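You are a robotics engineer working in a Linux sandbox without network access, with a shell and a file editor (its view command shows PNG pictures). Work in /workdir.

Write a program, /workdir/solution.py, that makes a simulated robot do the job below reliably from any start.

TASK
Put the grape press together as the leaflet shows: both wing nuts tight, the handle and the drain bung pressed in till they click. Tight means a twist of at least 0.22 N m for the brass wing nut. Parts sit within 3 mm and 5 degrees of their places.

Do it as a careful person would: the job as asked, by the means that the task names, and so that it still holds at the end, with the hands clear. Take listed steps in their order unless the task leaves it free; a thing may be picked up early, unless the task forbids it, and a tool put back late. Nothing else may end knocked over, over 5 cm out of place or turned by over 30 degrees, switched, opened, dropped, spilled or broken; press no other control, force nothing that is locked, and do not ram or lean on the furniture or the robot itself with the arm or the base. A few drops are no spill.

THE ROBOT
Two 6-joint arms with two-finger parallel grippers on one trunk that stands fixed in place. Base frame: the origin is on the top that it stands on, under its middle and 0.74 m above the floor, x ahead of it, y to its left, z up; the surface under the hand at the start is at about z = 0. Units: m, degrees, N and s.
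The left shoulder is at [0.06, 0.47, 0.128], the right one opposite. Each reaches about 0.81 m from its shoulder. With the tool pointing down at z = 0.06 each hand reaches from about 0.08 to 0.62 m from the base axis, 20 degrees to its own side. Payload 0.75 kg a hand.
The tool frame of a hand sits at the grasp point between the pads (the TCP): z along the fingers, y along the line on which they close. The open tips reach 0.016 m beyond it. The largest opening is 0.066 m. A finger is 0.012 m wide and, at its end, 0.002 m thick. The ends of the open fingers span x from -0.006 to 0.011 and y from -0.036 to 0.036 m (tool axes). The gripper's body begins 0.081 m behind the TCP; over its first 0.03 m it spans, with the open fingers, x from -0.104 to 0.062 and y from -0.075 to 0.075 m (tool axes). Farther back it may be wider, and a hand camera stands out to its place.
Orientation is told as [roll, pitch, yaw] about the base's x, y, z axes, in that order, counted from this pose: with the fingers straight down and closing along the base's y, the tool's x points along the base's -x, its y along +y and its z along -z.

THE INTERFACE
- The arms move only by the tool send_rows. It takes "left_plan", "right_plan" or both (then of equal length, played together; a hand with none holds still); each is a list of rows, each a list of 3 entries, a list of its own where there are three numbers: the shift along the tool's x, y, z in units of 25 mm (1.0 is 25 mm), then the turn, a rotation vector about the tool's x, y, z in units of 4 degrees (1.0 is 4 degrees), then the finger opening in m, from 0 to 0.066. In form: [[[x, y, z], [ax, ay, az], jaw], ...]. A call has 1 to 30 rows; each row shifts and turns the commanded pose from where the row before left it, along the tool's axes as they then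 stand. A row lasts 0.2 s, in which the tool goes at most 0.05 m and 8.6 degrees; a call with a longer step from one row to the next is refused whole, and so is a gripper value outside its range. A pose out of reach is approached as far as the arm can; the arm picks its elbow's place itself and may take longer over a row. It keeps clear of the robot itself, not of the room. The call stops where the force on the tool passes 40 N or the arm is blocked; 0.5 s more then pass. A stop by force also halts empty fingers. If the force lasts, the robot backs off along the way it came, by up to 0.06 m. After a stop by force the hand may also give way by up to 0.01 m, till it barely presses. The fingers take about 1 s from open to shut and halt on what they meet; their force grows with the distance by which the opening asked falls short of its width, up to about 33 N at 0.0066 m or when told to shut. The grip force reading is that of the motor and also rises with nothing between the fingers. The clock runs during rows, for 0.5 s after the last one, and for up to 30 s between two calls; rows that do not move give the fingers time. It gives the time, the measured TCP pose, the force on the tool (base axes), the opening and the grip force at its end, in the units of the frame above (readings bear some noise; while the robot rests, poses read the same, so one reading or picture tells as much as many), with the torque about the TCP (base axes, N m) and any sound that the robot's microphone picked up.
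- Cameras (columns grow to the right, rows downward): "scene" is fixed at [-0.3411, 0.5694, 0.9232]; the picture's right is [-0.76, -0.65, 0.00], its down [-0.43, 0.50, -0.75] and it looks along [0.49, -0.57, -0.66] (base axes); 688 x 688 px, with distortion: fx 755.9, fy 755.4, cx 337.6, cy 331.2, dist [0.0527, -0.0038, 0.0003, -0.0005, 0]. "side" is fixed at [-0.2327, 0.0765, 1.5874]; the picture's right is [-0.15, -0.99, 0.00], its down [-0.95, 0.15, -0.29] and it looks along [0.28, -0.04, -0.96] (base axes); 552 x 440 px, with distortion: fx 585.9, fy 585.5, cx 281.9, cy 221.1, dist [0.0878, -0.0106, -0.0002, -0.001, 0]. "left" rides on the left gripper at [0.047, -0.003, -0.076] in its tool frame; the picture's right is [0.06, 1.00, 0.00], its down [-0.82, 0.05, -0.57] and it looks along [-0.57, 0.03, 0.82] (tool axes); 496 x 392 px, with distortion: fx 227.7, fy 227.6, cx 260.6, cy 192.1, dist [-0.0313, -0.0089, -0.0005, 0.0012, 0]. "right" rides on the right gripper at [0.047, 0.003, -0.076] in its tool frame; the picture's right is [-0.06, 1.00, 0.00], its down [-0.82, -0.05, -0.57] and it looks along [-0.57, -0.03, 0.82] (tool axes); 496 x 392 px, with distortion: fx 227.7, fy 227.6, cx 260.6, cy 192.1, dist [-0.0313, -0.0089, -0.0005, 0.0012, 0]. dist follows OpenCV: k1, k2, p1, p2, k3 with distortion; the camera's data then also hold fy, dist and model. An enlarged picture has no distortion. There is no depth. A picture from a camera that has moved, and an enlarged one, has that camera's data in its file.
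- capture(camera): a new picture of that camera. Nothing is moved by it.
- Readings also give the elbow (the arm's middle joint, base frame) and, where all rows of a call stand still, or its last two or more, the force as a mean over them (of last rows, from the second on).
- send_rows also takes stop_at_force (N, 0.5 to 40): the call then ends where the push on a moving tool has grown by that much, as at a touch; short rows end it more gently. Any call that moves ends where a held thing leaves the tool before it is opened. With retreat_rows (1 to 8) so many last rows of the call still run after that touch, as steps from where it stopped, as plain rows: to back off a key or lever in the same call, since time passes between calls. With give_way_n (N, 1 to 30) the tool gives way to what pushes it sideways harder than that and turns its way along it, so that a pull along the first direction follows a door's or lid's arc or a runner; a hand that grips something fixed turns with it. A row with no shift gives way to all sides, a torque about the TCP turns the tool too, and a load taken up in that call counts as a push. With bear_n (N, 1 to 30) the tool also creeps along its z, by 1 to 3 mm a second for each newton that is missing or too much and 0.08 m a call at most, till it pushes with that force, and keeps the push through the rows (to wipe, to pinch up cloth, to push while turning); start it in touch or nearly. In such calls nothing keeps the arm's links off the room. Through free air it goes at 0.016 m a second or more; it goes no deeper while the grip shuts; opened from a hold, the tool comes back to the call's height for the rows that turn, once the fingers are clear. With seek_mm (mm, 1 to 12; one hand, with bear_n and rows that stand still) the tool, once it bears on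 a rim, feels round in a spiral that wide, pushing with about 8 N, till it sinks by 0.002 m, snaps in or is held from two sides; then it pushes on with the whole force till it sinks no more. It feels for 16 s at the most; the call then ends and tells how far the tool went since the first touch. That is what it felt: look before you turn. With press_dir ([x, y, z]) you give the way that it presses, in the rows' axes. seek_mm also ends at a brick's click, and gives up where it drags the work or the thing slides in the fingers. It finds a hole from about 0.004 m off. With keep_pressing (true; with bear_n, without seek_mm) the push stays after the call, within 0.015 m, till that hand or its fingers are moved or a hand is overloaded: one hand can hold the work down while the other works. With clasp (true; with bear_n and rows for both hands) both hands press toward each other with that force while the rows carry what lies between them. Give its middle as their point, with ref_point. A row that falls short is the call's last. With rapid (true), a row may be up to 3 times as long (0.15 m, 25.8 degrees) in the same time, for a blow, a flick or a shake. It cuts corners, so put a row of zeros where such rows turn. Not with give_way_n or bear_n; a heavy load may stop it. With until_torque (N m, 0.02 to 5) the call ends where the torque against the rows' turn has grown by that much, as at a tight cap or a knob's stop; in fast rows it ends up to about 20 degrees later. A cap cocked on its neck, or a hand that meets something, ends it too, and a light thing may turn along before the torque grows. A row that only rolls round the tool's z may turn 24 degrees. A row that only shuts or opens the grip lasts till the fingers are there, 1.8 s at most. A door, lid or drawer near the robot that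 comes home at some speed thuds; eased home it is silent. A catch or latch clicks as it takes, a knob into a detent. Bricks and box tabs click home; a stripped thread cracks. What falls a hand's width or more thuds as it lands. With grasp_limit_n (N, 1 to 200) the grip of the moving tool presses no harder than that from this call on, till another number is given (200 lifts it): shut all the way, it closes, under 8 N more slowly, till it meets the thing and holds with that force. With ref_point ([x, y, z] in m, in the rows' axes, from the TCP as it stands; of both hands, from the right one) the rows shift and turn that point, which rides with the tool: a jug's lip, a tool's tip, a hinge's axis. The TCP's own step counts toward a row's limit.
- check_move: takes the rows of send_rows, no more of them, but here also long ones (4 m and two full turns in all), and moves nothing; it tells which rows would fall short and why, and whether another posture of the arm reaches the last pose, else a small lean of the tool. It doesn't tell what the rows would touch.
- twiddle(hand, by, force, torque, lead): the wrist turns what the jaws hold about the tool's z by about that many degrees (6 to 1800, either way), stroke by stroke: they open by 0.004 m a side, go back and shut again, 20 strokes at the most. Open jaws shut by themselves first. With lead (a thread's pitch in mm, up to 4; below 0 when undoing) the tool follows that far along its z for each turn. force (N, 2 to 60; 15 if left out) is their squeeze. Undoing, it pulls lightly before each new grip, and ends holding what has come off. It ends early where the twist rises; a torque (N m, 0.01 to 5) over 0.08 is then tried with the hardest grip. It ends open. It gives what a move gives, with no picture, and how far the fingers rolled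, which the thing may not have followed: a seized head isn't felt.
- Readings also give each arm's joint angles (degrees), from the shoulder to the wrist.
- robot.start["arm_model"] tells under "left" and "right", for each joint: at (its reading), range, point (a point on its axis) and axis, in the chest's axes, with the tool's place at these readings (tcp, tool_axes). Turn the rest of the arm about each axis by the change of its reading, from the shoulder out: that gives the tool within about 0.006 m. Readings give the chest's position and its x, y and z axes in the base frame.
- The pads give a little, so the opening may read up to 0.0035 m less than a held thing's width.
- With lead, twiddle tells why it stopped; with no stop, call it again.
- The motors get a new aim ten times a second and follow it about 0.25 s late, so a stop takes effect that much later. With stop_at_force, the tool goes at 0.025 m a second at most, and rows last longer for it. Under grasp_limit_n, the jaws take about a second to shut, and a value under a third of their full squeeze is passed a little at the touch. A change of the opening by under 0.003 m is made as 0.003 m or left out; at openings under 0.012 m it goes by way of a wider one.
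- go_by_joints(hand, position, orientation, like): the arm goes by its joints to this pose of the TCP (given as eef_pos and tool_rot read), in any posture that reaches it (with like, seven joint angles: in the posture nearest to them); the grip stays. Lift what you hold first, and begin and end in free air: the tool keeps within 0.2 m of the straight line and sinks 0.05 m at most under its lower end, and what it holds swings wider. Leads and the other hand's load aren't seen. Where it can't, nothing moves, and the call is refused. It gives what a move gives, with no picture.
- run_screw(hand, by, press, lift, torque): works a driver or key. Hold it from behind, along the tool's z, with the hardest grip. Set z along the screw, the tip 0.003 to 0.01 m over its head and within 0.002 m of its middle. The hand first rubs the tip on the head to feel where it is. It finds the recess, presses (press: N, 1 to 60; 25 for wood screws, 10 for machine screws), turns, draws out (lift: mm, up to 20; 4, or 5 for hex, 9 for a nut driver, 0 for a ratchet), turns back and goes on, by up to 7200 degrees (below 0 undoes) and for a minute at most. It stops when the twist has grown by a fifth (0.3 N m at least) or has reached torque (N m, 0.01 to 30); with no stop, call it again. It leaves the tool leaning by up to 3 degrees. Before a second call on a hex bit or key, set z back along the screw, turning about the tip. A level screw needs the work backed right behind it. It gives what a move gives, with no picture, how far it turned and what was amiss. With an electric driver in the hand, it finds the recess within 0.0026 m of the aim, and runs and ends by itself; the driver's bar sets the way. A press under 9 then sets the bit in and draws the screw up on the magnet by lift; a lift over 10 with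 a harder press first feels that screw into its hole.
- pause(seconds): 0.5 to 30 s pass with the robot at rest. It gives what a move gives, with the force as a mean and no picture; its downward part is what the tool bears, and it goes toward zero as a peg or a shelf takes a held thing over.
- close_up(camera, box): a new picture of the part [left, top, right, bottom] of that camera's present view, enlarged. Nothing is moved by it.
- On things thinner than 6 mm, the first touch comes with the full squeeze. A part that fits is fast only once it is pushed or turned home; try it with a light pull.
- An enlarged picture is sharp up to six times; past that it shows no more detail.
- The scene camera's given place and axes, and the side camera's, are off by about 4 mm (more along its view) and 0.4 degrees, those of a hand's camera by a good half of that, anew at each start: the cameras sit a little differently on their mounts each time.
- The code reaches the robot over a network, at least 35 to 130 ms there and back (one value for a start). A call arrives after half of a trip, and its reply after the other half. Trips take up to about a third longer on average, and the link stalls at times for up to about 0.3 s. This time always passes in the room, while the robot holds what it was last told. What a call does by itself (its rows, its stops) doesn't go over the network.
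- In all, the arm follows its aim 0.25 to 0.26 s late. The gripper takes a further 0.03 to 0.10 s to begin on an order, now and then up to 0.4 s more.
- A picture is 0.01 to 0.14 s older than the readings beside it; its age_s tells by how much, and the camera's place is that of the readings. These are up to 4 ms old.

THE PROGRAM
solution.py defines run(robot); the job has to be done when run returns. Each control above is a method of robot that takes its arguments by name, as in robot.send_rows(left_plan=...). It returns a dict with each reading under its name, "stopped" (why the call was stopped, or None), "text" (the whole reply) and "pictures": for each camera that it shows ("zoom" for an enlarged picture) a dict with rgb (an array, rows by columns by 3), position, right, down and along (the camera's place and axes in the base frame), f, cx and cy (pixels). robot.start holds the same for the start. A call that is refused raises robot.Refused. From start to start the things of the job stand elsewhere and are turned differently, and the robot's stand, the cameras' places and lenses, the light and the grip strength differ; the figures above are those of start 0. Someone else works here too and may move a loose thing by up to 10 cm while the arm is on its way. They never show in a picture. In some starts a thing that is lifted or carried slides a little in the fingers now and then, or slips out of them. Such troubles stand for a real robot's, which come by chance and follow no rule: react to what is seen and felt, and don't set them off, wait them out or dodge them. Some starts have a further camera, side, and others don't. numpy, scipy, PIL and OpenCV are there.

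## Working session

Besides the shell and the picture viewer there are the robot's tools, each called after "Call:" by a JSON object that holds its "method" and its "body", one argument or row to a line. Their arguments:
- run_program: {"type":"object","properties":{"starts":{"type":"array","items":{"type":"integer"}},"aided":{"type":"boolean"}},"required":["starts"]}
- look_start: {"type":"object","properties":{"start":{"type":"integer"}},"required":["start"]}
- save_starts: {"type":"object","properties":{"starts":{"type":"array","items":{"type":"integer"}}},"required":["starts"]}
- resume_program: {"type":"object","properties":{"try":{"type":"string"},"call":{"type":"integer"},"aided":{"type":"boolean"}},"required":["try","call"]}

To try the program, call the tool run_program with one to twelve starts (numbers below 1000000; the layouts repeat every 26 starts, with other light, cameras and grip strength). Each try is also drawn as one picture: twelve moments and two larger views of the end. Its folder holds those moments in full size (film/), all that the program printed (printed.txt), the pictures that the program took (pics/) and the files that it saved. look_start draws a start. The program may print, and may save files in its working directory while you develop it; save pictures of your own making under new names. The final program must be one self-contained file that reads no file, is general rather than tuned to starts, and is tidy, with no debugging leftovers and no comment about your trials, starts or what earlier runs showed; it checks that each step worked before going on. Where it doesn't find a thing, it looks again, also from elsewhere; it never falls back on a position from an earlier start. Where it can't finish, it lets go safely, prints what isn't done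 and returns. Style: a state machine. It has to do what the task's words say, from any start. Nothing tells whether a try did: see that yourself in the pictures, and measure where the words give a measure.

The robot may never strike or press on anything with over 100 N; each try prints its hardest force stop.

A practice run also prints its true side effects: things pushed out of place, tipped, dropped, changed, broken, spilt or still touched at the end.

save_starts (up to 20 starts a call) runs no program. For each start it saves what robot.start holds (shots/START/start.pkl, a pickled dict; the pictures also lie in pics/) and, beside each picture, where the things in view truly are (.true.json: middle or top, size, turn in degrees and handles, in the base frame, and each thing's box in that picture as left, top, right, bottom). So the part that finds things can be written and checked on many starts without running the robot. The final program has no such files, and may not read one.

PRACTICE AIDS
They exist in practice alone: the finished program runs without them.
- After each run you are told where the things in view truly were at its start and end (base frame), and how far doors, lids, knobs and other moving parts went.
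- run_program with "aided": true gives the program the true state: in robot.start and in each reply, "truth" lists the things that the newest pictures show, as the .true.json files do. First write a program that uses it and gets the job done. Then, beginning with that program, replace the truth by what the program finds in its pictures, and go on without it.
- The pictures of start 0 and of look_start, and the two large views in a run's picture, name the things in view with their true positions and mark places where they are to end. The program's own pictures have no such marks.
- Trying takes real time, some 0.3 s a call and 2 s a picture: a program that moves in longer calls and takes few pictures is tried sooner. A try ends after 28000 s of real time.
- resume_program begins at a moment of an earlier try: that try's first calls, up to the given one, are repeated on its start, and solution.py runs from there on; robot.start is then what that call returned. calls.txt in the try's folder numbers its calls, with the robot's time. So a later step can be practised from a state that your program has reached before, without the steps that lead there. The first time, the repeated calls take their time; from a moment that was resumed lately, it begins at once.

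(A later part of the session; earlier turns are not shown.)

View /workdir/tmp/a.png

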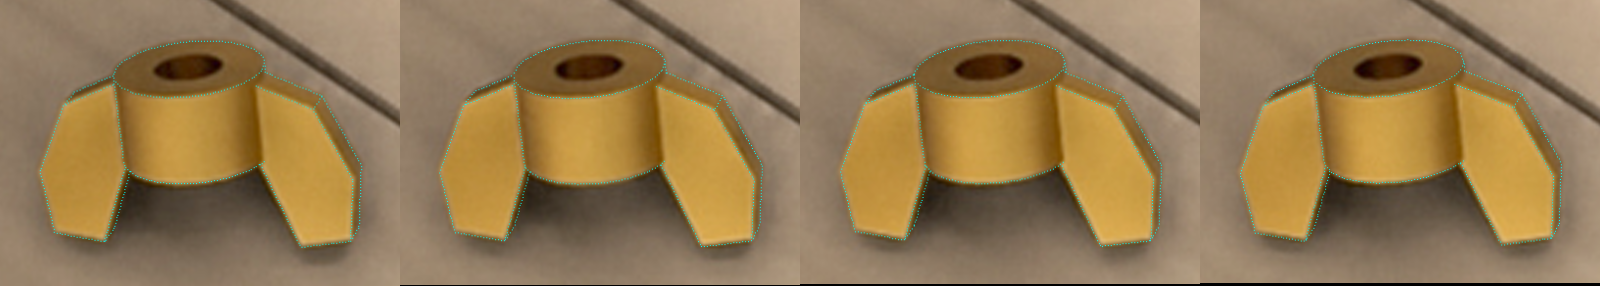

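```bash
cd /workdir && ls && wc -l src/*
```

```text
__pycache__
build.py
core.py
dev.py
dims.py
ed.py
hooks.py
kin0.py
lg
mv.py
mv2.py
pics
py
runs
sb
shots
solution.py
src
start0
tmp
tools_m.py
x_1.py
x_10.py
x_11.py
x_12.py
x_13.py
x_14.py
x_15.py
x_16.py
x_17.py
x_18.py
x_19.py
x_2.py
x_20.py
x_3.py
x_4.py
x_5.py
x_6.py
x_7.py
x_8.py
x_9.py
x_all.py
x_look.py
x_probe.py
x_set.py
x_steps.py
x_survey.py
   118 src/a_geom.py
   145 src/b_mesh.py
   254 src/c_parts.py
   340 src/d_vision.py
   349 src/e_arm.py
   173 src/f_space.py
   184 src/g_find.py
   139 src/h_cell.py
   202 src/i_plan.py
   224 src/j_hands.py
   548 src/k_job.py
  2676 total
```

```bash
cd /workdir && cat src/e_arm.py
```

```text
# ---------------------------------------------------------------- the arms

UPPER_ARM, FOREARM, WRIST = np.array([0.05955, 0, 0.3]), 0.3, 0.1997
JOINT_MIN = np.array([-171, -100, 22, -171, -101, -171]) * DEG
JOINT_MAX = np.array([171, 66, 170, 171, 122, 171]) * DEG
FINGERS_DOWN = np.diag([-1.0, 1.0, -1.0])
OPEN = 0.066
ROW_TIME = 0.2

LINK_MASSES = np.array([0.79, 0.32, 0.41, 0.115, 0.6])
SAG = np.array([0, 0.2, 0.1, 0.9, 0.8, 0]) * DEG           # per N m of the arm's own weight
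GIVE = np.array([0.42, 0.42, 0.25, 1.5, 1.5, 2.0]) * DEG   # per N m of load
PLAY = np.array([0.22, 0.52, 0.25, 0.25, 0.28, 0.38]) * DEG
PLAY_GROWTH = np.array([0, 0.1, 0.08, 0, 0, 0]) * DEG      # per N m
CREEP = np.array([0.1, 0.14, 0.12, 0.2, 0.15, 0.22]) * DEG  # per second, at full play

FINGER_SECTIONS = [(16, -4, 8.5, 0, 2), (-46, -23, 28, 3.5, 22), (-53, -25, 30.5, 4, 23), (-60, -24, 27, 4.5, 23),
                   (-81, -14, 18, 5, 23)]
FINGERS = [in_mm(hull([(x, side * y, z) for z, x0, x1, y0, y1 in FINGER_SECTIONS
                       for x in (x0, x1) for y in (y0, y1)], BLACK)) for side in (1, -1)]


def finger_edges():
    """The edges at which the open fingers stand out against the bench in their own camera."""
    corners = np.array([(-12.3, 2.3, -25), (-0.9, 0, 16), (9, 0, 16), (9, 1.3, 16), (17.2, 13.6, -20)]) * MM + Y * OPEN / 2
    edges = np.array([(1, 0), (2, 1), (4, 3), (5, 6), (6, 7), (8, 9)])
    return Mesh(np.vstack([corners, corners * (1, -1, 1)]), [], STEEL, edges, np.tile(-UP, (6, 2, 1)),
                np.ones(6, bool), np.full(6, STEEL))


def least_bend(mass):
    """The elbow angle below which the joints' friction reads as a force that comes near to stopping the arm."""
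    return (60 + 70 * mass) * DEG


def shoulder_torque(q, mass):
    """The torque in N m that holds the arm up with a load."""
    slope = q[1] + q[2]
    elbow, forearm = UPPER_ARM[0] * math.cos(q[1]) + UPPER_ARM[2] * math.sin(q[1]), FOREARM * math.sin(slope)
    hand = math.cos(slope) * math.cos(q[3]) * math.sin(q[4]) + math.sin(slope) * math.cos(q[4])
    return 9.81 * (1.982 * elbow + 1.167 * forearm + 0.0712 * hand + 1.75 * mass * (elbow + forearm + 0.21 * hand))


class Stopped(Exception):
    """A move was cut short."""


def angles_of(R):
    return Rotation.from_matrix(R @ FINGERS_DOWN).as_euler("xyz", degrees=True).tolist()


class Arm:
    """One arm: its kinematics, its calibration, and moves that make up for sag and friction.

    Joint vectors are true angles, that is readings plus the calibrated offsets.
    """

    def __init__(self, robot, hand):
        self.robot, self.hand = robot, hand
        self.side = 1 if hand == "left" else -1
        self.shoulder = np.add(robot.start["chest position"], robot.start["arm_model"][hand]["point"][1])
        self.offsets, self.mount_error = np.zeros(6), np.zeros(6)
        self.bias, self.more_play = np.zeros(6), np.zeros(6)
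        self.jaw, self.load, self.push, self.aim = OPEN, None, None, None
        self.clicked, self.dropped, self.adrift, self.daring = False, False, True, 13 * DEG
        self.read(robot.start)
        self.lens = self.nominal_mount = self.white = None

    # kinematics

    def chain(self, q):
        """The tool's pose, and a point on and the direction of each joint's axis."""
        R1 = rot_z(q[0])
        elbow = self.shoulder + R1 @ rot_y(q[1]) @ UPPER_ARM
        R3 = R1 @ rot_y(q[1] + q[2])
        wrist = elbow + R3[:, 2] * FOREARM
        R4 = R3 @ rot_z(q[3])
        R6 = R4 @ rot_y(q[4]) @ rot_z(q[5])
        return (pose(wrist + R6[:, 2] * WRIST, R6), np.array([self.shoulder, self.shoulder, elbow, wrist, wrist, wrist]),
                np.array([UP, R1[:, 1], R1[:, 1], R3[:, 2], R4[:, 1], R6[:, 2]]))

    def forward(self, q):
        return self.chain(q)[0]

    def jacobian(self, q, point=None):
        T, points, axes = self.chain(q)
        return np.vstack([np.cross(axes, (T[:3, 3] if point is None else point) - points).T, axes.T])

    def postures(self, T):
        """The joint vectors within the limits that put the tool at T."""
        d = T[:3, 3] - T[:3, 2] * WRIST - self.shoulder
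        upper, kink = norm(UPPER_ARM), math.atan2(UPPER_ARM[0], UPPER_ARM[2])
        cosine = (d @ d - upper ** 2 - FOREARM ** 2) / (2 * upper * FOREARM)
        if abs(cosine) > 1:
            return []
        bend, waist = math.acos(cosine), math.atan2(d[1], d[0])
        lean = (math.atan2(math.hypot(d[0], d[1]), d[2]) - kink
                - math.atan2(FOREARM * math.sin(bend), upper + FOREARM * cosine))
        M = (rot_z(waist) @ rot_y(lean + bend + kink)).T @ T[:3, :3]
        roll, pitch, spin = math.atan2(M[1, 2], M[0, 2]), math.acos(min(1.0, M[2, 2])), math.atan2(M[2, 1], -M[2, 0])
        both = [np.array([waist, lean, bend + kink, *w])
                for w in ((roll, pitch, spin), (wrap(roll + math.pi), -pitch, wrap(spin + math.pi)))]
        return [q for q in both if self.allows(q)]

    def allows(self, q):
        return bool(np.all((q - self.offsets >= JOINT_MIN) & (q - self.offsets <= JOINT_MAX)))

    def strain(self, q, mass=0.0):
        """How awkward a posture is: stretched, overloaded, folded, near a limit, or with a straight or twisted wrist."""
        margin = np.minimum(q - self.offsets - JOINT_MIN, JOINT_MAX - q + self.offsets).min()
        excess = np.array([(least_bend(mass) - q[2]) / DEG / (13 - 12 * mass), (shoulder_torque(q, mass) - 9.6) / 0.5,
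                           (q[2] / DEG - 138) / 12, (12 - margin / DEG) / 6, (28 - abs(q[4]) / DEG) / 12,
                           (abs(q[3]) / DEG - 50) / 70])
        return float((np.maximum(excess, 0) ** 2).sum())

    def posture_near(self, T, q, within=40 * DEG):
        return next((p for p in self.postures(T) if np.abs(p - q).max() < within), None)

    def solve(self, T, q, weight=1e-3):
        """The joint vector near q that suits the pose T best."""
        start, scale = q, np.array([1, 1, 1, 0.1, 0.1, 0.1])
        for _ in range(4):
            J = self.jacobian(q) * scale[:, None]
            q = q + np.linalg.solve(J.T @ J + weight ** 2 * np.eye(6),
                                    J.T @ (offset(self.forward(q), T) * scale) + weight ** 2 * (start - q))
        return q

    def straight(self, q, T, step=0.01):
        """Joint vectors along the straight line from q to the pose T, or None where there are none."""
        start = self.forward(q)
        way = offset(start, T)
        count = max(1, math.ceil(max(norm(way[:3]) / step, norm(way[3:]) / (5 * DEG))))
        path = [q]
        for k in range(1, count + 1):
            path.append(self.posture_near(nudged(start, way * k / count), path[-1], 25 * DEG))
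            if path[-1] is None:
                return None
        return path

    # readings

    def read(self, reply):
        angles = np.radians(reply[self.hand + "_joint angles"])[[0, 1, 3, 4, 5, 6]]
        angles[[0, 3, 5]] *= -self.side
        R = Rotation.from_euler("xyz", reply[self.hand + "_tool_rot"], degrees=True).as_matrix() @ FINGERS_DOWN
        self.reading = self.solve(pose(reply[self.hand + "_eef_pos"], R), angles, 0.1)
        self.width = reply[self.hand + "_width"]
        self.force = np.array(reply[self.hand + "_force"])
        self.reply = reply
        self.clicked |= any(line.startswith("heard") and ("snap" in line or "click" in line) for line in reply["text"].splitlines())

    @property
    def q(self):
        return self.reading + self.offsets

    @property
    def tool(self):
        return self.forward(self.q)

    @property
    def mass(self):
        return self.load[0] if self.load else 0.0

    @property
    def mount(self):
        return nudged(self.nominal_mount, self.mount_error)

    def camera(self, reading):
        return self.forward(reading + self.offsets) @ self.mount

    def read_mount(self):
        self.read(self.robot.pause(seconds=3.0))
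        self.lens = Picture(self.robot.capture(camera=self.hand)["pictures"][self.hand])
        self.nominal_mount = inverse(self.forward(self.reading)) @ self.lens.camera

    def photo(self, box=None):
        """A new picture of the hand camera, or an enlarged part of it."""
        if box is None:
            data = self.robot.capture(camera=self.hand)["pictures"][self.hand]
        else:
            data = self.robot.close_up(camera=self.hand, box=[int(v) for v in box])["pictures"]["zoom"]
        picture = Picture(data, white=self.white)
        self.reading = self.solve(picture.camera @ inverse(self.nominal_mount), self.reading, 0.01)
        picture.arm, picture.reading, picture.width = self, self.reading, self.width
        return picture

    def fingers(self, T, width):
        return [(mesh, T @ pose((0, side * width / 2, 0))) for mesh, side in zip(FINGERS, (1, -1))]

    # moves

    def command(self, q, drag):
        """The joint command that holds the arm at q; drag, from -1 to 1, is the friction to be overcome."""
        T, points, axes = self.chain(q)
        shoulder, elbow, wrist = points[0], points[2], points[3]
        centres = np.array([shoulder + 0.68 * (elbow - shoulder), elbow + 0.35 * (wrist - elbow),
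                            elbow + 0.83 * (wrist - elbow), wrist + 0.045 * T[:3, 2], wrist + 0.11 * T[:3, 2]])
        levers = np.cross(axes, UP) * 9.81
        carried = np.triu(np.ones((6, 6)))[:, 1:] * LINK_MASSES
        own = np.einsum("jk,jki,ji->j", carried, centres[None] - points[:, None], levers)
        load = np.zeros(6)
        if self.load is not None:
            mass, centre = self.load
            load = mass * np.einsum("ji,ji->j", place(T, centre) - points, levers)
        if self.push is not None:
            force, point = self.push
            load = load - np.cross(axes, place(T, point) - points) @ force
        play = PLAY + PLAY_GROWTH * np.abs(own + load) + self.more_play
        command = q - self.offsets - SAG * own - GIVE * load + self.bias + drag * play
        return np.clip(command, JOINT_MIN - 2 * DEG, JOINT_MAX + 2 * DEG)

    def go_by_joints(self, command):
        like = np.insert(np.degrees(command) * (-self.side, 1, 1, -self.side, 1, -self.side), 2, 0)
        aim = self.forward(command)
        self.read(self.robot.go_by_joints(hand=self.hand, position=aim[:3, 3].tolist(),
                                          orientation=angles_of(aim[:3, :3]), like=like.tolist()))
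        self.aim, self.adrift = aim, bool(self.reply["stopped"])

    def take_aim(self):
        """Sets the commanded pose outright, so that later rows start from a known one."""
        self.aim, self.adrift = self.forward(self.reading), True
        with contextlib.suppress(self.robot.Refused):
            self.go_by_joints(self.command(self.q, 0))

    def paced(self, path, speed):
        """The path cut into one joint vector per row, easing in and out."""
        path = np.array(path)
        poses = [self.forward(q) for q in path]
        cost = [max(norm(d[:3]) / 0.036, norm(d[3:]) / (7.4 * DEG), np.abs(b - a).max() / (10 * DEG))
                for a, b, d in zip(path, path[1:], map(offset, poses, poses[1:]))]
        speed = np.broadcast_to(speed, len(path))
        at = np.r_[0, np.cumsum(cost / np.minimum(speed[1:], speed[:-1]))]
        count = math.ceil(at[-1] + 0.9) if at[-1] > 0.5 else 1
        steps = np.ones(count)
        steps[[0, -1]] = 0.5
        marks = np.r_[0, np.cumsum(steps)] / steps.sum() * at[-1]
        return np.stack([np.interp(marks, at, column) for column in path.T], 1)

    def stretched(self, bend):
        return bend < least_bend(self.mass) - self.daring

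    def stepped(self, marks):
        """Where the arm is stretched, lets shoulder and elbow take turns, so that their friction does not add up."""
        out = [marks[0]]
        for first in range(0, len(marks) - 1, 3):
            stretch = marks[first:first + 4]
            a, b = stretch[0], stretch[-1]
            if not self.stretched(min(a[2], b[2])) or (b[1] - a[1]) * (b[2] - a[2]) >= 0:
                out += list(stretch[1:])
                continue
            middle, corner = (a + b) / 2, (a + b) / 2
            corner[1:3] = np.minimum(a, b)[1:3]
            corner = self.solve(shifted(self.forward(middle), self.chain(corner)[1][3] - self.chain(middle)[1][3]), corner)
            out += [a + s * (corner - a) for s in (0, 0.25, 0.75, 1, 1, 1)] + [corner + s * (b - corner) for s in (0.25, 0.75, 1, 1)]
        return np.array(out)

    def play(self, rows, aim, **options):
        """Sends rows that end at the pose `aim`, and tells why they were stopped, if they were.

        A stop or a pose out of reach shifts the commanded pose, so that is then set anew.
        """
        self.read(self.robot.send_rows(**{self.hand + "_plan": rows}, **options))
        self.aim, stopped = aim, self.reply["stopped"]
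        self.dropped |= "left the" in (stopped or "")
        if stopped or "out of reach" in self.reply["text"]:
            self.take_aim()
            return stopped or "out of reach"
        return None

    def send(self, aims, **options):
        if self.adrift:
            self.take_aim()
        marks = [self.aim]
        for aim in aims:
            before, way = marks[-1], offset(marks[-1], aim)
            count = max(1, math.ceil(max(norm(way[:3]) / 0.049, norm(way[3:]) / (8.5 * DEG))))
            marks += [nudged(before, way * (k + 1) / count) for k in range(count)]
        steps = [inverse(a) @ b for a, b in zip(marks, marks[1:])]
        rows = [[(step[:3, 3] / 0.025).tolist(), (turn_vector(step[:3, :3]) / (4 * DEG)).tolist(), self.jaw] for step in steps]
        for first in range(0, len(rows), 30):
            stopped = self.play(rows[first:first + 30], marks[min(first + 30, len(rows))], **options)
            if stopped:
                if "force" in stopped and self.q[2] < least_bend(self.mass) + 5 * DEG:
                    self.daring = max(self.daring - 9 * DEG, -5 * DEG)
                raise Stopped(stopped)

    def follow(self, path, speed=1.0, **options):
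        """Moves along the joint vectors of a path and comes to rest at its end."""
        self.track(self.stepped(self.paced(path, speed)), **options)

    def sway_to(self, T, point, sway, twist=0.0, turning=0.13, rows=28, period=7):
        """A short move to T, during which a point in the tool's axes swings by `sway` and twists to and fro.

        The direction of the swing turns, so that the point crosses its middle from all sides.
        """
        J = self.jacobian(self.q, place(self.tool, point))[[0, 1, 2, 5]] * np.array([1, 1, 0.5, 0.1])[:, None]
        share = J.T * np.array([1, 0.002, 0.5, 1, 1, 1])[:, None]
        phase = np.arange(rows + 1) * 2 * math.pi / period
        size = np.interp(np.linspace(0, 1, rows + 1), [0, 0.1, 0.85, 1], [0, 0.7, 1.2, 0])
        way = np.sin(phase) * np.exp(1j * (turning * phase + np.random.uniform(0, 6.3)))
        wanted = size * np.array([sway * way.real, sway * way.imag, 0 * phase, 0.1 * twist * np.sin(0.62 * phase)])
        swaying = share @ np.linalg.solve(J @ share + 1e-4 * np.eye(4), wanted)
        self.track(self.solve(T, self.q) + swaying.T, learn=False, sinking=True, relax=False)

    def track(self, marks, learn=True, relax=True, sinking=False, **options):
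        """Plays one joint vector per row."""
        marks = np.vstack([marks[:1], marks, marks[-1:]])
        steps = np.vstack([np.zeros(6), np.diff(marks, axis=0), np.zeros(6)])
        drags = np.clip((steps[:-2] + 1.01 * steps[1:-1] + steps[2:]) / (3 * ROW_TIME * CREEP), -1, 1)
        if sinking:
            drags[:, 1] = 1
        else:
            taking_turns = self.stretched(marks[1:, 2]) & (drags[:, 1] * drags[:, 2] < 0.01)
            drags[taking_turns, 1:3] = np.clip(drags[taking_turns, 1:3].sum(1, keepdims=True), -1, 1)
        aims = [self.forward(self.command(q, drag)) for q, drag in zip(marks[1:], drags)]
        if relax:
            aims.append(self.forward(self.command(marks[-1], 0)))
        self.send(aims, **options)
        miss = marks[-1] - self.q
        if learn and np.abs(miss).max() < 1.5 * DEG:
            miss = np.clip(miss, -0.6 * DEG, 0.6 * DEG) * (np.abs(drags[-1]) > 0.5)
            self.bias = np.clip(self.bias + 0.35 * miss, -0.7 * DEG, 0.7 * DEG)
            self.more_play = np.clip(self.more_play + 0.35 * miss * np.sign(drags[-1]), -0.6 * PLAY, PLAY)

    def settle(self, T, points=((0, 0, 0),), tolerance=0.5 * MM, tries=3, height=0.4):
        """Small moves until points, given in the tool's axes, lie where the pose T puts them; height counts less."""
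        for attempt in range(tries + 1):
            miss = np.linalg.norm((place(self.tool, points) - place(T, points)) * (1, 1, height), axis=1).max()
            trail = (trail if attempt else []) + [f6(offset(T, self.tool))]  #D
            if attempt == tries and miss > 2 * MM: LOG('unsettled', *trail, self.bias / DEG, self.more_play / DEG)  #D
            if miss < tolerance or attempt == tries:
                return miss
            self.follow([self.q, self.solve(T, self.q)], 0.3)

    def roll(self, angle, step, **options):
        """Turns the tool about its own z axis; tells whether that ended early."""
        count = math.ceil(abs(angle) / step - 1e-6)
        row = [[0, 0, 0], [0, 0, angle / count / (4 * DEG)], self.jaw]
        return self.play([row] * count, self.aim @ pose(R=rot_z(angle)), **options)

    @property
    def twist(self):
        """The torque that works against a turn of the tool about its z axis."""
        return -float(np.dot(self.reply[self.hand + "_ft_torque"], self.forward(self.reading)[:3, 2]))

    def set_jaw(self, width, **options):
        self.jaw = float(np.clip(width, 0, OPEN))
        self.send([self.aim], **options)
```

```bash
cd /workdir && cat src/c_parts.py
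```

```text
# ---------------------------------------------------------------- the parts (sizes in mm)

POST_Y, SLOT_RADIUS, DECK_Z = 94.0, 58.0, 30.1
SLEEVE_Z, SHOULDER_Z, STUD_Z = 62.0, 158.3, 188.0
DRAIN_X, SPOUT_Z = -106.0, 21.7
SLOT_ANGLES = [(15 + 30 * k) * DEG for k in range(12)]
STAVE_LENGTH, SLOT_FLOOR_Z, RACK_FLOOR_Z = 115.7, 12.0, 8.0
BAR_Z, SPINDLE_Z, SQUARE_Z = 39.0, 73.0, 87.0
POCKETS = [(x, y) for x in (-46, 0, 46) for y in (-26, 26)]
PINCH, TIP = np.array([3.0, 0, 10.0]), np.array([2.2, 0, 16.0])
X, Y, Z = np.eye(3)


class Grip:
    """The tool's pose in a part's frame, with the part's width there and the opening that clears it.

    `cost` rates the grip, and `fits` tells whether it is firm enough to fit the part with, or only to carry it.
    """

    def __init__(self, point, closing, along, tilt, width, opening, cost=0.0, fits=True, pinch=PINCH):
        axes = np.stack([np.cross(closing, along), closing, along], 1) @ rot_y(-tilt * DEG)
        self.T, self.pinch = pose(np.asarray(point) * MM, axes) @ pose(-pinch * MM), pinch * MM
        self.width, self.opening, self.cost, self.fits = width * MM, opening * MM, cost, fits
        self.release, self.mass = min(self.opening, self.width + 9 * MM), 0.0
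        self.widths = max(1 * MM, self.width - 4.5 * MM), self.width + 2 * MM

    def at(self, T):
        """The same grip with the tool at another pose."""
        grip = copy.copy(self)
        grip.T = T
        return grip


class RoughGrip(Grip):
    """A grip at a slant, for a small part in an awkward place.  The part may turn as the fingers shut."""

    def __init__(self, point, closing, along, tilt, width, opening, cost):
        super().__init__(point, closing, along, tilt, width, opening, cost, False, PINCH + 2.5 * Z)
        self.widths = 3 * MM, self.opening - 4 * MM


def presses(height, x=0, tilts=(-15, -8, 0, 8, 15, 25, 35)):
    """Ways to set the shut fingertips on a part's top; leaning, they touch it with one corner."""
    return [Grip((x, 0, height), closing, -Z, tilt, 0, 0, abs(tilt) / 30, pinch=TIP + X * 5 * np.sign(tilt))
            for closing in ((X, Y, -X, -Y) if x else (X, Y)) for tilt in tilts]


class Kind:
    """A sort of thing: its looks, its bulk, the poses it rests in and the ways to hold it.

    `turns` tells how often it looks the same in one turn about its z axis; 0 stands for round.
    It is set down in the first of its `rests`, or tipped from that by `set_down`.
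    """

    def __init__(self, name, pieces, solids, turns, rests=(np.eye(4),), mass=0.0, centre_z=0.0, grips=(),
                 set_down=np.eye(4), presses=()):
        self.name, self.mesh, self.solids, self.turns, self.rests = name, in_mm(*pieces), solids, turns, rests
        self.mass, self.centre, self.grips, self.presses, self.set_down = mass, Z * centre_z * MM, grips, presses, set_down
        for grip in grips:
            grip.mass = mass
        a, b = (self.mesh.corners[self.mesh.edges[:, k]] for k in (0, 1))
        points = np.vstack([np.linspace(u, v, 2 + int(norm(v - u) / 0.007)) for u, v in zip(a, b)])
        points = points[np.argsort(-np.linalg.norm(points - self.centre, axis=1))]
        points = points[np.unique(np.round(points / 0.007), axis=0, return_index=True)[1]]
        self.balls = np.column_stack([points, np.zeros(len(points))])
        self.radius = float(np.linalg.norm(points - self.centre, axis=1).max())

    def alike(self, T):
        """The poses that cannot be told from T."""
        count = self.turns or 24
        if not self.turns and abs(T[2, 2]) < 0.7:
            T = T @ flat_pose(0, 0, math.atan2(T[2, 1], T[2, 0]))
        return [T @ flat_pose(0, 0, 2 * math.pi * k / count) for k in range(count)]


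def around(count):
    return [rot_z(2 * math.pi * k / count) @ X for k in range(count)]


def base_kind():
    pieces = [lathe([(81.5, 0), (81.5, 20.2), (79.5, 20.2), (79.5, 7.2), (60, 7.2), (60, 0)], RED, 48, closed=True),
              lathe([(72.8, 5), (72.8, DECK_Z)], RED, 12),
              block(43, 32, 0, SPOUT_Z, RED).moved((-100.5, 0, 0)),
              hole(circle(5.1, SPOUT_Z, 16) + (DRAIN_X, 0, 0), RED)]
    slot = hole(oblong(12.1, 23.2, DECK_Z) + (SLOT_RADIUS, 0, 0), RED)
    pieces += [slot.moved(R=rot_z(a)) for a in SLOT_ANGLES]
    solids = [tube(81.5, 0, 21), tube(72, 0, DECK_Z), box(43, 32, 0, SPOUT_Z, (-100.5, 0)), box(37, 261, 0, 12)]
    for side in (1, -1):
        post = joined(lathe([(9.7, 5), (9.7, SLEEVE_Z)], RED, 16), lathe([(6, 57), (6, SHOULDER_Z)], STEEL, 16),
                      lathe([(4, 155), (4, STUD_Z - 1), (3, STUD_Z)], STEEL, 16))
        pieces += [post.moved((0, side * POST_Y, 0)), block(37, 60.6, 0, 11.3, RED).moved((0, side * 100.3, 0))]
        solids += [tube(r, 0, z, at=(0, side * POST_Y)) for r, z in ((9.7, SLEEVE_Z), (6, SHOULDER_Z), (4, STUD_Z))]
    return Kind("base", pieces, solids, 1)


def stave_kind():
    grips = [Grip((0, 0, STAVE_LENGTH - 8), closing, -Z, tilt, width, width + 14, cost + abs(tilt - 8) / 40)
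             for closing, width, cost in ((X, 12, 0), (Y, 23, 0.4)) for tilt in (-8, 0, 8, 16, 24, 32)]
    grips += [Grip((0, 0, STAVE_LENGTH - depth), closing, -Z, tilt, width, width + 14, 0.5, False, PINCH + 2 * Z)
              for closing, width in ((X, 12), (Y, 23)) for tilt, depth in ((50, 12), (70, 25), (90, 35), (-60, 20))]
    rings = [oblong(9.2, 20.2, 0, 0.05), oblong(12, 23, 2.2, 1.4), oblong(12, 23, STAVE_LENGTH - 1.4, 1.4),
             oblong(9.2, 20.2, STAVE_LENGTH, 0.05)]
    lying = pose((-58 * MM, 0, 6 * MM), rot_y(90 * DEG)), pose((0, 58 * MM, 11.5 * MM), rot_x(90 * DEG))
    return Kind("stave", [loft(rings, OAK)], [box(12, 23, 0, STAVE_LENGTH)], 2, (np.eye(4), *lying),
                mass=0.025, centre_z=STAVE_LENGTH / 2, grips=grips, presses=presses(STAVE_LENGTH))


def rack_kind(full):
    pieces = [block(136, 97, 0, RACK_FLOOR_Z, OAK)] + [block(29.7, 36.8, 4, 28, OAK).moved((*at, 0)) for at in POCKETS]
    if full:
        pieces += [block(12, 23, RACK_FLOOR_Z, RACK_FLOOR_Z + STAVE_LENGTH, OAK, 1.5).moved((*at, 0)) for at in POCKETS]
    return Kind("rack", pieces, [box(136, 97, 0, RACK_FLOOR_Z), box(122, 89, 0, 28)], 2, centre_z=40 if full else 14)


def hoop_kind():
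    pieces = [lathe([(69.5, 0), (69.5, 16), (66, 16), (66, 0)], BLACK, 48, closed=True)]
    for side in (1, -1):
        pieces += [block(40, 26, 0, 16, BLACK).moved((side * 88, 0, 0)), hole(circle(6.7, 16, 16) + (side * POST_Y, 0, 0), BLACK)]
    grips = [Grip((87, 0, 14), closing, -Z, tilt, 42, 56, abs(tilt - 5) / 40) for closing in (X, -X) for tilt in (0, 15, 30, 42)]
    by_the_ear = [Grip((101, 0, 11), -Y * np.sign(tilt), -Z, tilt, 26, 40, abs(tilt) / 60) for tilt in (28, 38, 48, 58, -45, -55, -65)]
    return Kind("eared hoop", pieces, [tube(69.5, 0, 16, 66), box(40, 26, 0, 16, (88, 0)), box(40, 26, 0, 16, (-88, 0))],
                2, mass=0.15, centre_z=8, grips=grips, presses=by_the_ear)


def top_kind():
    pieces = [lathe([(69.5, 0), (69.5, 19), (54.6, 19), (54.6, 16), (66, 16), (66, 0)], TIN, 48, closed=True)]
    grips = [Grip((62, 0, 18), closing, -Z, tilt, 15, 31, abs(tilt - 10) / 40) for closing in (X, -X) for tilt in (0, 12, 24)]
    return Kind("top hoop", pieces, [tube(69.5, 0, 19, 66), tube(69.5, 16, 19, 54.6)], 0,
                mass=0.12, centre_z=12, grips=grips, presses=presses(19, 62))


def follower_kind():
    pieces = [lathe([(47.5, 0), (50.5, 3), (50.5, 14)], OAK, 48), lathe([(15, 5), (15, 83.6)], OAK),
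              lathe([(11, 80), (11, 84)], STEEL)]
    grips = [Grip((0, 0, 73), Y, -Z, tilt, 30, 46, abs(tilt - 8) / 40) for tilt in (-10, 0, 10, 20, 30, 40)]
    return Kind("follower", pieces, [tube(50.5, 0, 14), tube(15, 0, 84)], 0, mass=0.12, centre_z=25, grips=grips,
                presses=presses(84))


def beam_kind():
    pieces = [block(220, 26, BAR_Z, BAR_Z + 16, RED), lathe([(17, 35), (17, 59), (14.5, 62)], RED),
              lathe([(7.5, 0), (7.5, SPINDLE_Z)], STEEL, 16), block(10, 10, 60, SQUARE_Z, STEEL)]
    pieces += [hole(circle(4.4, BAR_Z + 16, 16) + (side * POST_Y, 0, 0), RED) for side in (1, -1)]
    grips = [Grip((0, 0, 50), Y, -Z, tilt, 34, 52, abs(tilt - 10) / 40, False) for tilt in (-10, 0, 10, 20, 30, 40)]
    grips += [Grip((0, 0, SPINDLE_Z + 9.4 + abs(tilt) / 13), X, -Z, tilt, 10, 26, abs(tilt - 5) / 40)
              for tilt in (-10, 0, 10, 20, 30, 40, 50)]
    return Kind("beam", pieces, [box(220, 26, BAR_Z, BAR_Z + 16), tube(17, 35, 62), tube(8, 0, SQUARE_Z)], 2,
                (np.eye(4), pose(Z * 12 * MM)), mass=0.3, centre_z=46, grips=grips, presses=presses(BAR_Z + 16, 72))


def nut_kind():
    wing = [(8.5, 1), (16, 4.1), (20.3, 13), (19.4, 21.1), (12.9, 22.1), (8.5, 10.9)]
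    wing = loft([np.array([(x, y, z) for x, z in wing]) for y in (2.2, -2.2)], BRASS)
    pieces = [lathe([(9.3, 0), (9.3, 11)], BRASS), hole(circle(4.2, 11, 12), BRASS), wing, wing.moved(R=rot_z(math.pi))]
    grips = [Grip((0, 0, 13), X, -Z, tilt, 40.4, 54, cost, pinch=11.5 * Z)
             for tilt, cost in ((0, 0), (4, 1), (-4, 1), (12, 2.2), (20, 3), (-12, 2.2), (-20, 3))]
    grips += [Grip((0, 0, 15), X, -Z, tilt, 40.4, 56, 1, False) for tilt in (-30, 30)]
    grips += [Grip((0, 0, 7.5), Y, -Z, tilt, 18.6, 30, 0.5, False, PINCH + 3.5 * Z) for tilt in (0, 20, -25)]
    grips += [RoughGrip((0, 0, height), rot_z(side * slant * DEG) @ X, -Z, tilt, width, width + 14, cost)
              for slant, height, width, cost in ((13, 14, 40, 1.5), (34, 8.5, 34, 3), (56, 8, 22, 2), (73, 8, 19, 1.5))
              for side in (1, -1) for tilt in (0, -30, 30)]
    return Kind("wing nut", pieces, [tube(9.3, 0, 11), box(40.4, 4.4, 3, 22)], 2, mass=0.03, centre_z=9, grips=grips)


def handle_kind():
    barrel = lathe([(5.3, 8), (8.2, 20), (9.2, 44.1), (7.2, 52.3), (3.1, 54.3)], OAK, 16)
    pieces = [loft([oblong(23.8, 23.8, 0), oblong(23.8, 23.8, 27.8), oblong(20.2, 20.2, 30)], BLACK),
              hole(oblong(10.5, 10.5, 0), BLACK).moved(R=rot_x(math.pi))]
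    pieces += [barrel.moved((0, 0, 19.8), rot_y(side * 90 * DEG)) for side in (1, -1)]
    grips = [Grip((0, 0, 14), Y, -Z, tilt, 24, 40, abs(tilt - 5) / 40) for tilt in (-10, 0, 10, 20, 30)]
    grips += [Grip((end * 30, 0, 19.8), rot_x(roll * DEG) @ Z * end * side, rot_x(roll * DEG) @ -Y, tilt * side, 16.8, 26,
                   abs(tilt) / 60, False, PINCH + 2.5 * Z)
              for end in (1, -1) for side in (1, -1) for roll, tilt in ((20, 0), (18, 12), (0, 0), (0, 25))]
    edge = Y * 12 * MM
    return Kind("handle", pieces, [box(24, 24, 0, 30), box(108, 17, 11, 29)], 2,
                (np.eye(4), pose((0, 18 * MM, 12 * MM), rot_x(90 * DEG))), mass=0.08, centre_z=18, grips=grips,
                set_down=pose(-edge, rot_x(18 * DEG)) @ pose(edge), presses=presses(30))


def bung_kind():
    pieces = [lathe([(9, 12), (9, 30), (7, 32)], OAK), lathe([(4, 0), (5, 2.2), (5, 14)], OAK, 16)]
    grips = [Grip((0, 0, 25), Y, -Z, tilt, 18, 34, cost, True, PINCH + 3.5 * Z)
             for tilt, cost in ((-45, 0), (-38, 0), (-55, 0.4), (30, 1.2), (38, 1.5), (48, 2.5))]
    grips += [Grip((0, 0, 22), Y, -Z, tilt, 18, 32, 0.3, False, PINCH + 2 * Z) for tilt in (-120, -90, -65, 60, 90, 115)]
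    grips += [RoughGrip((0, 0, height), rot_x(side * slant * DEG) @ Y, X, tilt, width, width + 16, cost)
              for slant, height, width, cost in ((20, 22, 23, 1.5), (42, 22, 27, 3), (68, 18, 32, 3), (90, 16, 32, 1.5))
              for side in (1, -1) for tilt in (0, -30, 30)]
    return Kind("bung", pieces, [tube(9, 12, 32), tube(5, 0, 12)], 0,
                (pose((-20 * MM, 0, 9 * MM), rot_y(90 * DEG)),), mass=0.005, centre_z=20, grips=grips,
                presses=presses(32, tilts=(-35, -25, -12, 0, 12, 25)))


def cradle_kind():
    pieces = [block(164, 52, 0, 6, OAK)]
    for x in (66, -66):
        pieces += [block(20, 44, 3, 48, OAK).moved((x, 0, 0))] + [block(20, 8, 45, 54, OAK).moved((x, y, 0)) for y in (18, -18)]
    return Kind("cradle", pieces, [box(164, 52, 0, 6), box(20, 44, 0, 54, (66, 0)), box(20, 44, 0, 54, (-66, 0))], 2, centre_z=20)


def leaflet_kind():
    slope = pose(R=rot_y(28 * DEG))
    return Kind("leaflet", [block(2, 421, 0, 292, PAPER).moved(R=slope[:3, :3])],
                [box(40, 431, 0, 297, (15, 0)).moved(slope), box(160, 431, 0, 30, (80, 0))], 1, centre_z=100)


BASE, STAVE, RACK, FULL_RACK, HOOP, TOP = base_kind(), stave_kind(), rack_kind(False), rack_kind(True), hoop_kind(), top_kind()
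FOLLOWER, BEAM, NUT, HANDLE, BUNG, CRADLE = follower_kind(), beam_kind(), nut_kind(), handle_kind(), bung_kind(), cradle_kind()
LEAFLET = leaflet_kind()
BLOCK = Kind("block", [block(40, 40, 0, 20, OAK), hole(circle(5.3, 20, 16), OAK)], [box(40, 40, 0, 20)], 4, centre_z=10)


class Seat:
    """A place in the press: the part's pose in the base's frame, and the heights over it at which the part may catch.

    Where a part is not put all the way down in one go, the first stretch ends at the height `free`.
    It is brought to a halt `over` the first of those heights.
    """

    def __init__(self, name, kind, x, y, z, yaw, gates, free=None, over=8):
        self.name, self.kind, self.T = name, kind, flat_pose(x * MM, y * MM, yaw, z * MM)
        self.slide = 0.0 if free is None else (free - z) * MM
        self.gates = [(gate - z) * MM - self.slide for gate in gates]
        self.clicks = kind in (HANDLE, BUNG)
        self.lift = self.gates[0] + over * MM


STAVE_TOP_Z, BEAM_Z = SLOT_FLOOR_Z + STAVE_LENGTH, SHOULDER_Z - BAR_Z
SLOTS = [Seat(f"stave {k + 1}", STAVE, SLOT_RADIUS * math.cos(a), SLOT_RADIUS * math.sin(a), SLOT_FLOOR_Z, a, [DECK_Z])
         for k, a in enumerate(np.take(SLOT_ANGLES, [2, 3, 8, 9, 1, 4, 7, 10, 0, 5, 6, 11]))]
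HOOP_SEAT = Seat("eared hoop", HOOP, 0, 0, SLEEVE_Z, 90 * DEG, [STUD_Z, SHOULDER_Z, STAVE_TOP_Z], STAVE_TOP_Z - 5)
TOP_SEAT = Seat("top hoop", TOP, 0, 0, STAVE_TOP_Z - 16, 0, [STAVE_TOP_Z], STAVE_TOP_Z - 8)
FOLLOWER_SEAT = Seat("follower", FOLLOWER, 0, 0, DECK_Z, 0, [STAVE_TOP_Z + 3])
BEAM_SEAT = Seat("beam", BEAM, 0, 0, BEAM_Z, 90 * DEG, [STUD_Z - BAR_Z - 0.5])
NUT_SEATS = [Seat(f"{hand} wing nut", NUT, 0, side * POST_Y, SHOULDER_Z + 16.5, 0, [STUD_Z], STUD_Z - 6.5, over=6)
             for hand, side in zip(HANDS, (1, -1))]
HANDLE_SEAT = Seat("handle", HANDLE, 0, 0, BEAM_Z + SPINDLE_Z, 90 * DEG, [BEAM_Z + SQUARE_Z])
BUNG_SEAT = Seat("bung", BUNG, DRAIN_X, 0, SPOUT_Z - 9.7, 0, [SPOUT_Z], over=20)


class Thing:
    """One thing on the bench, in a hand or in the press."""

    def __init__(self, kind, T):
        self.kind, self.T, self.seat, self.checked = kind, T, None, None
        self.failures, self.missed = Counter(), 0

    @property
    def centre(self):
        return place(self.T, self.kind.centre)

    def solids(self, T=None):
        return [solid.moved(self.T if T is None else T) for solid in self.kind.solids]
```

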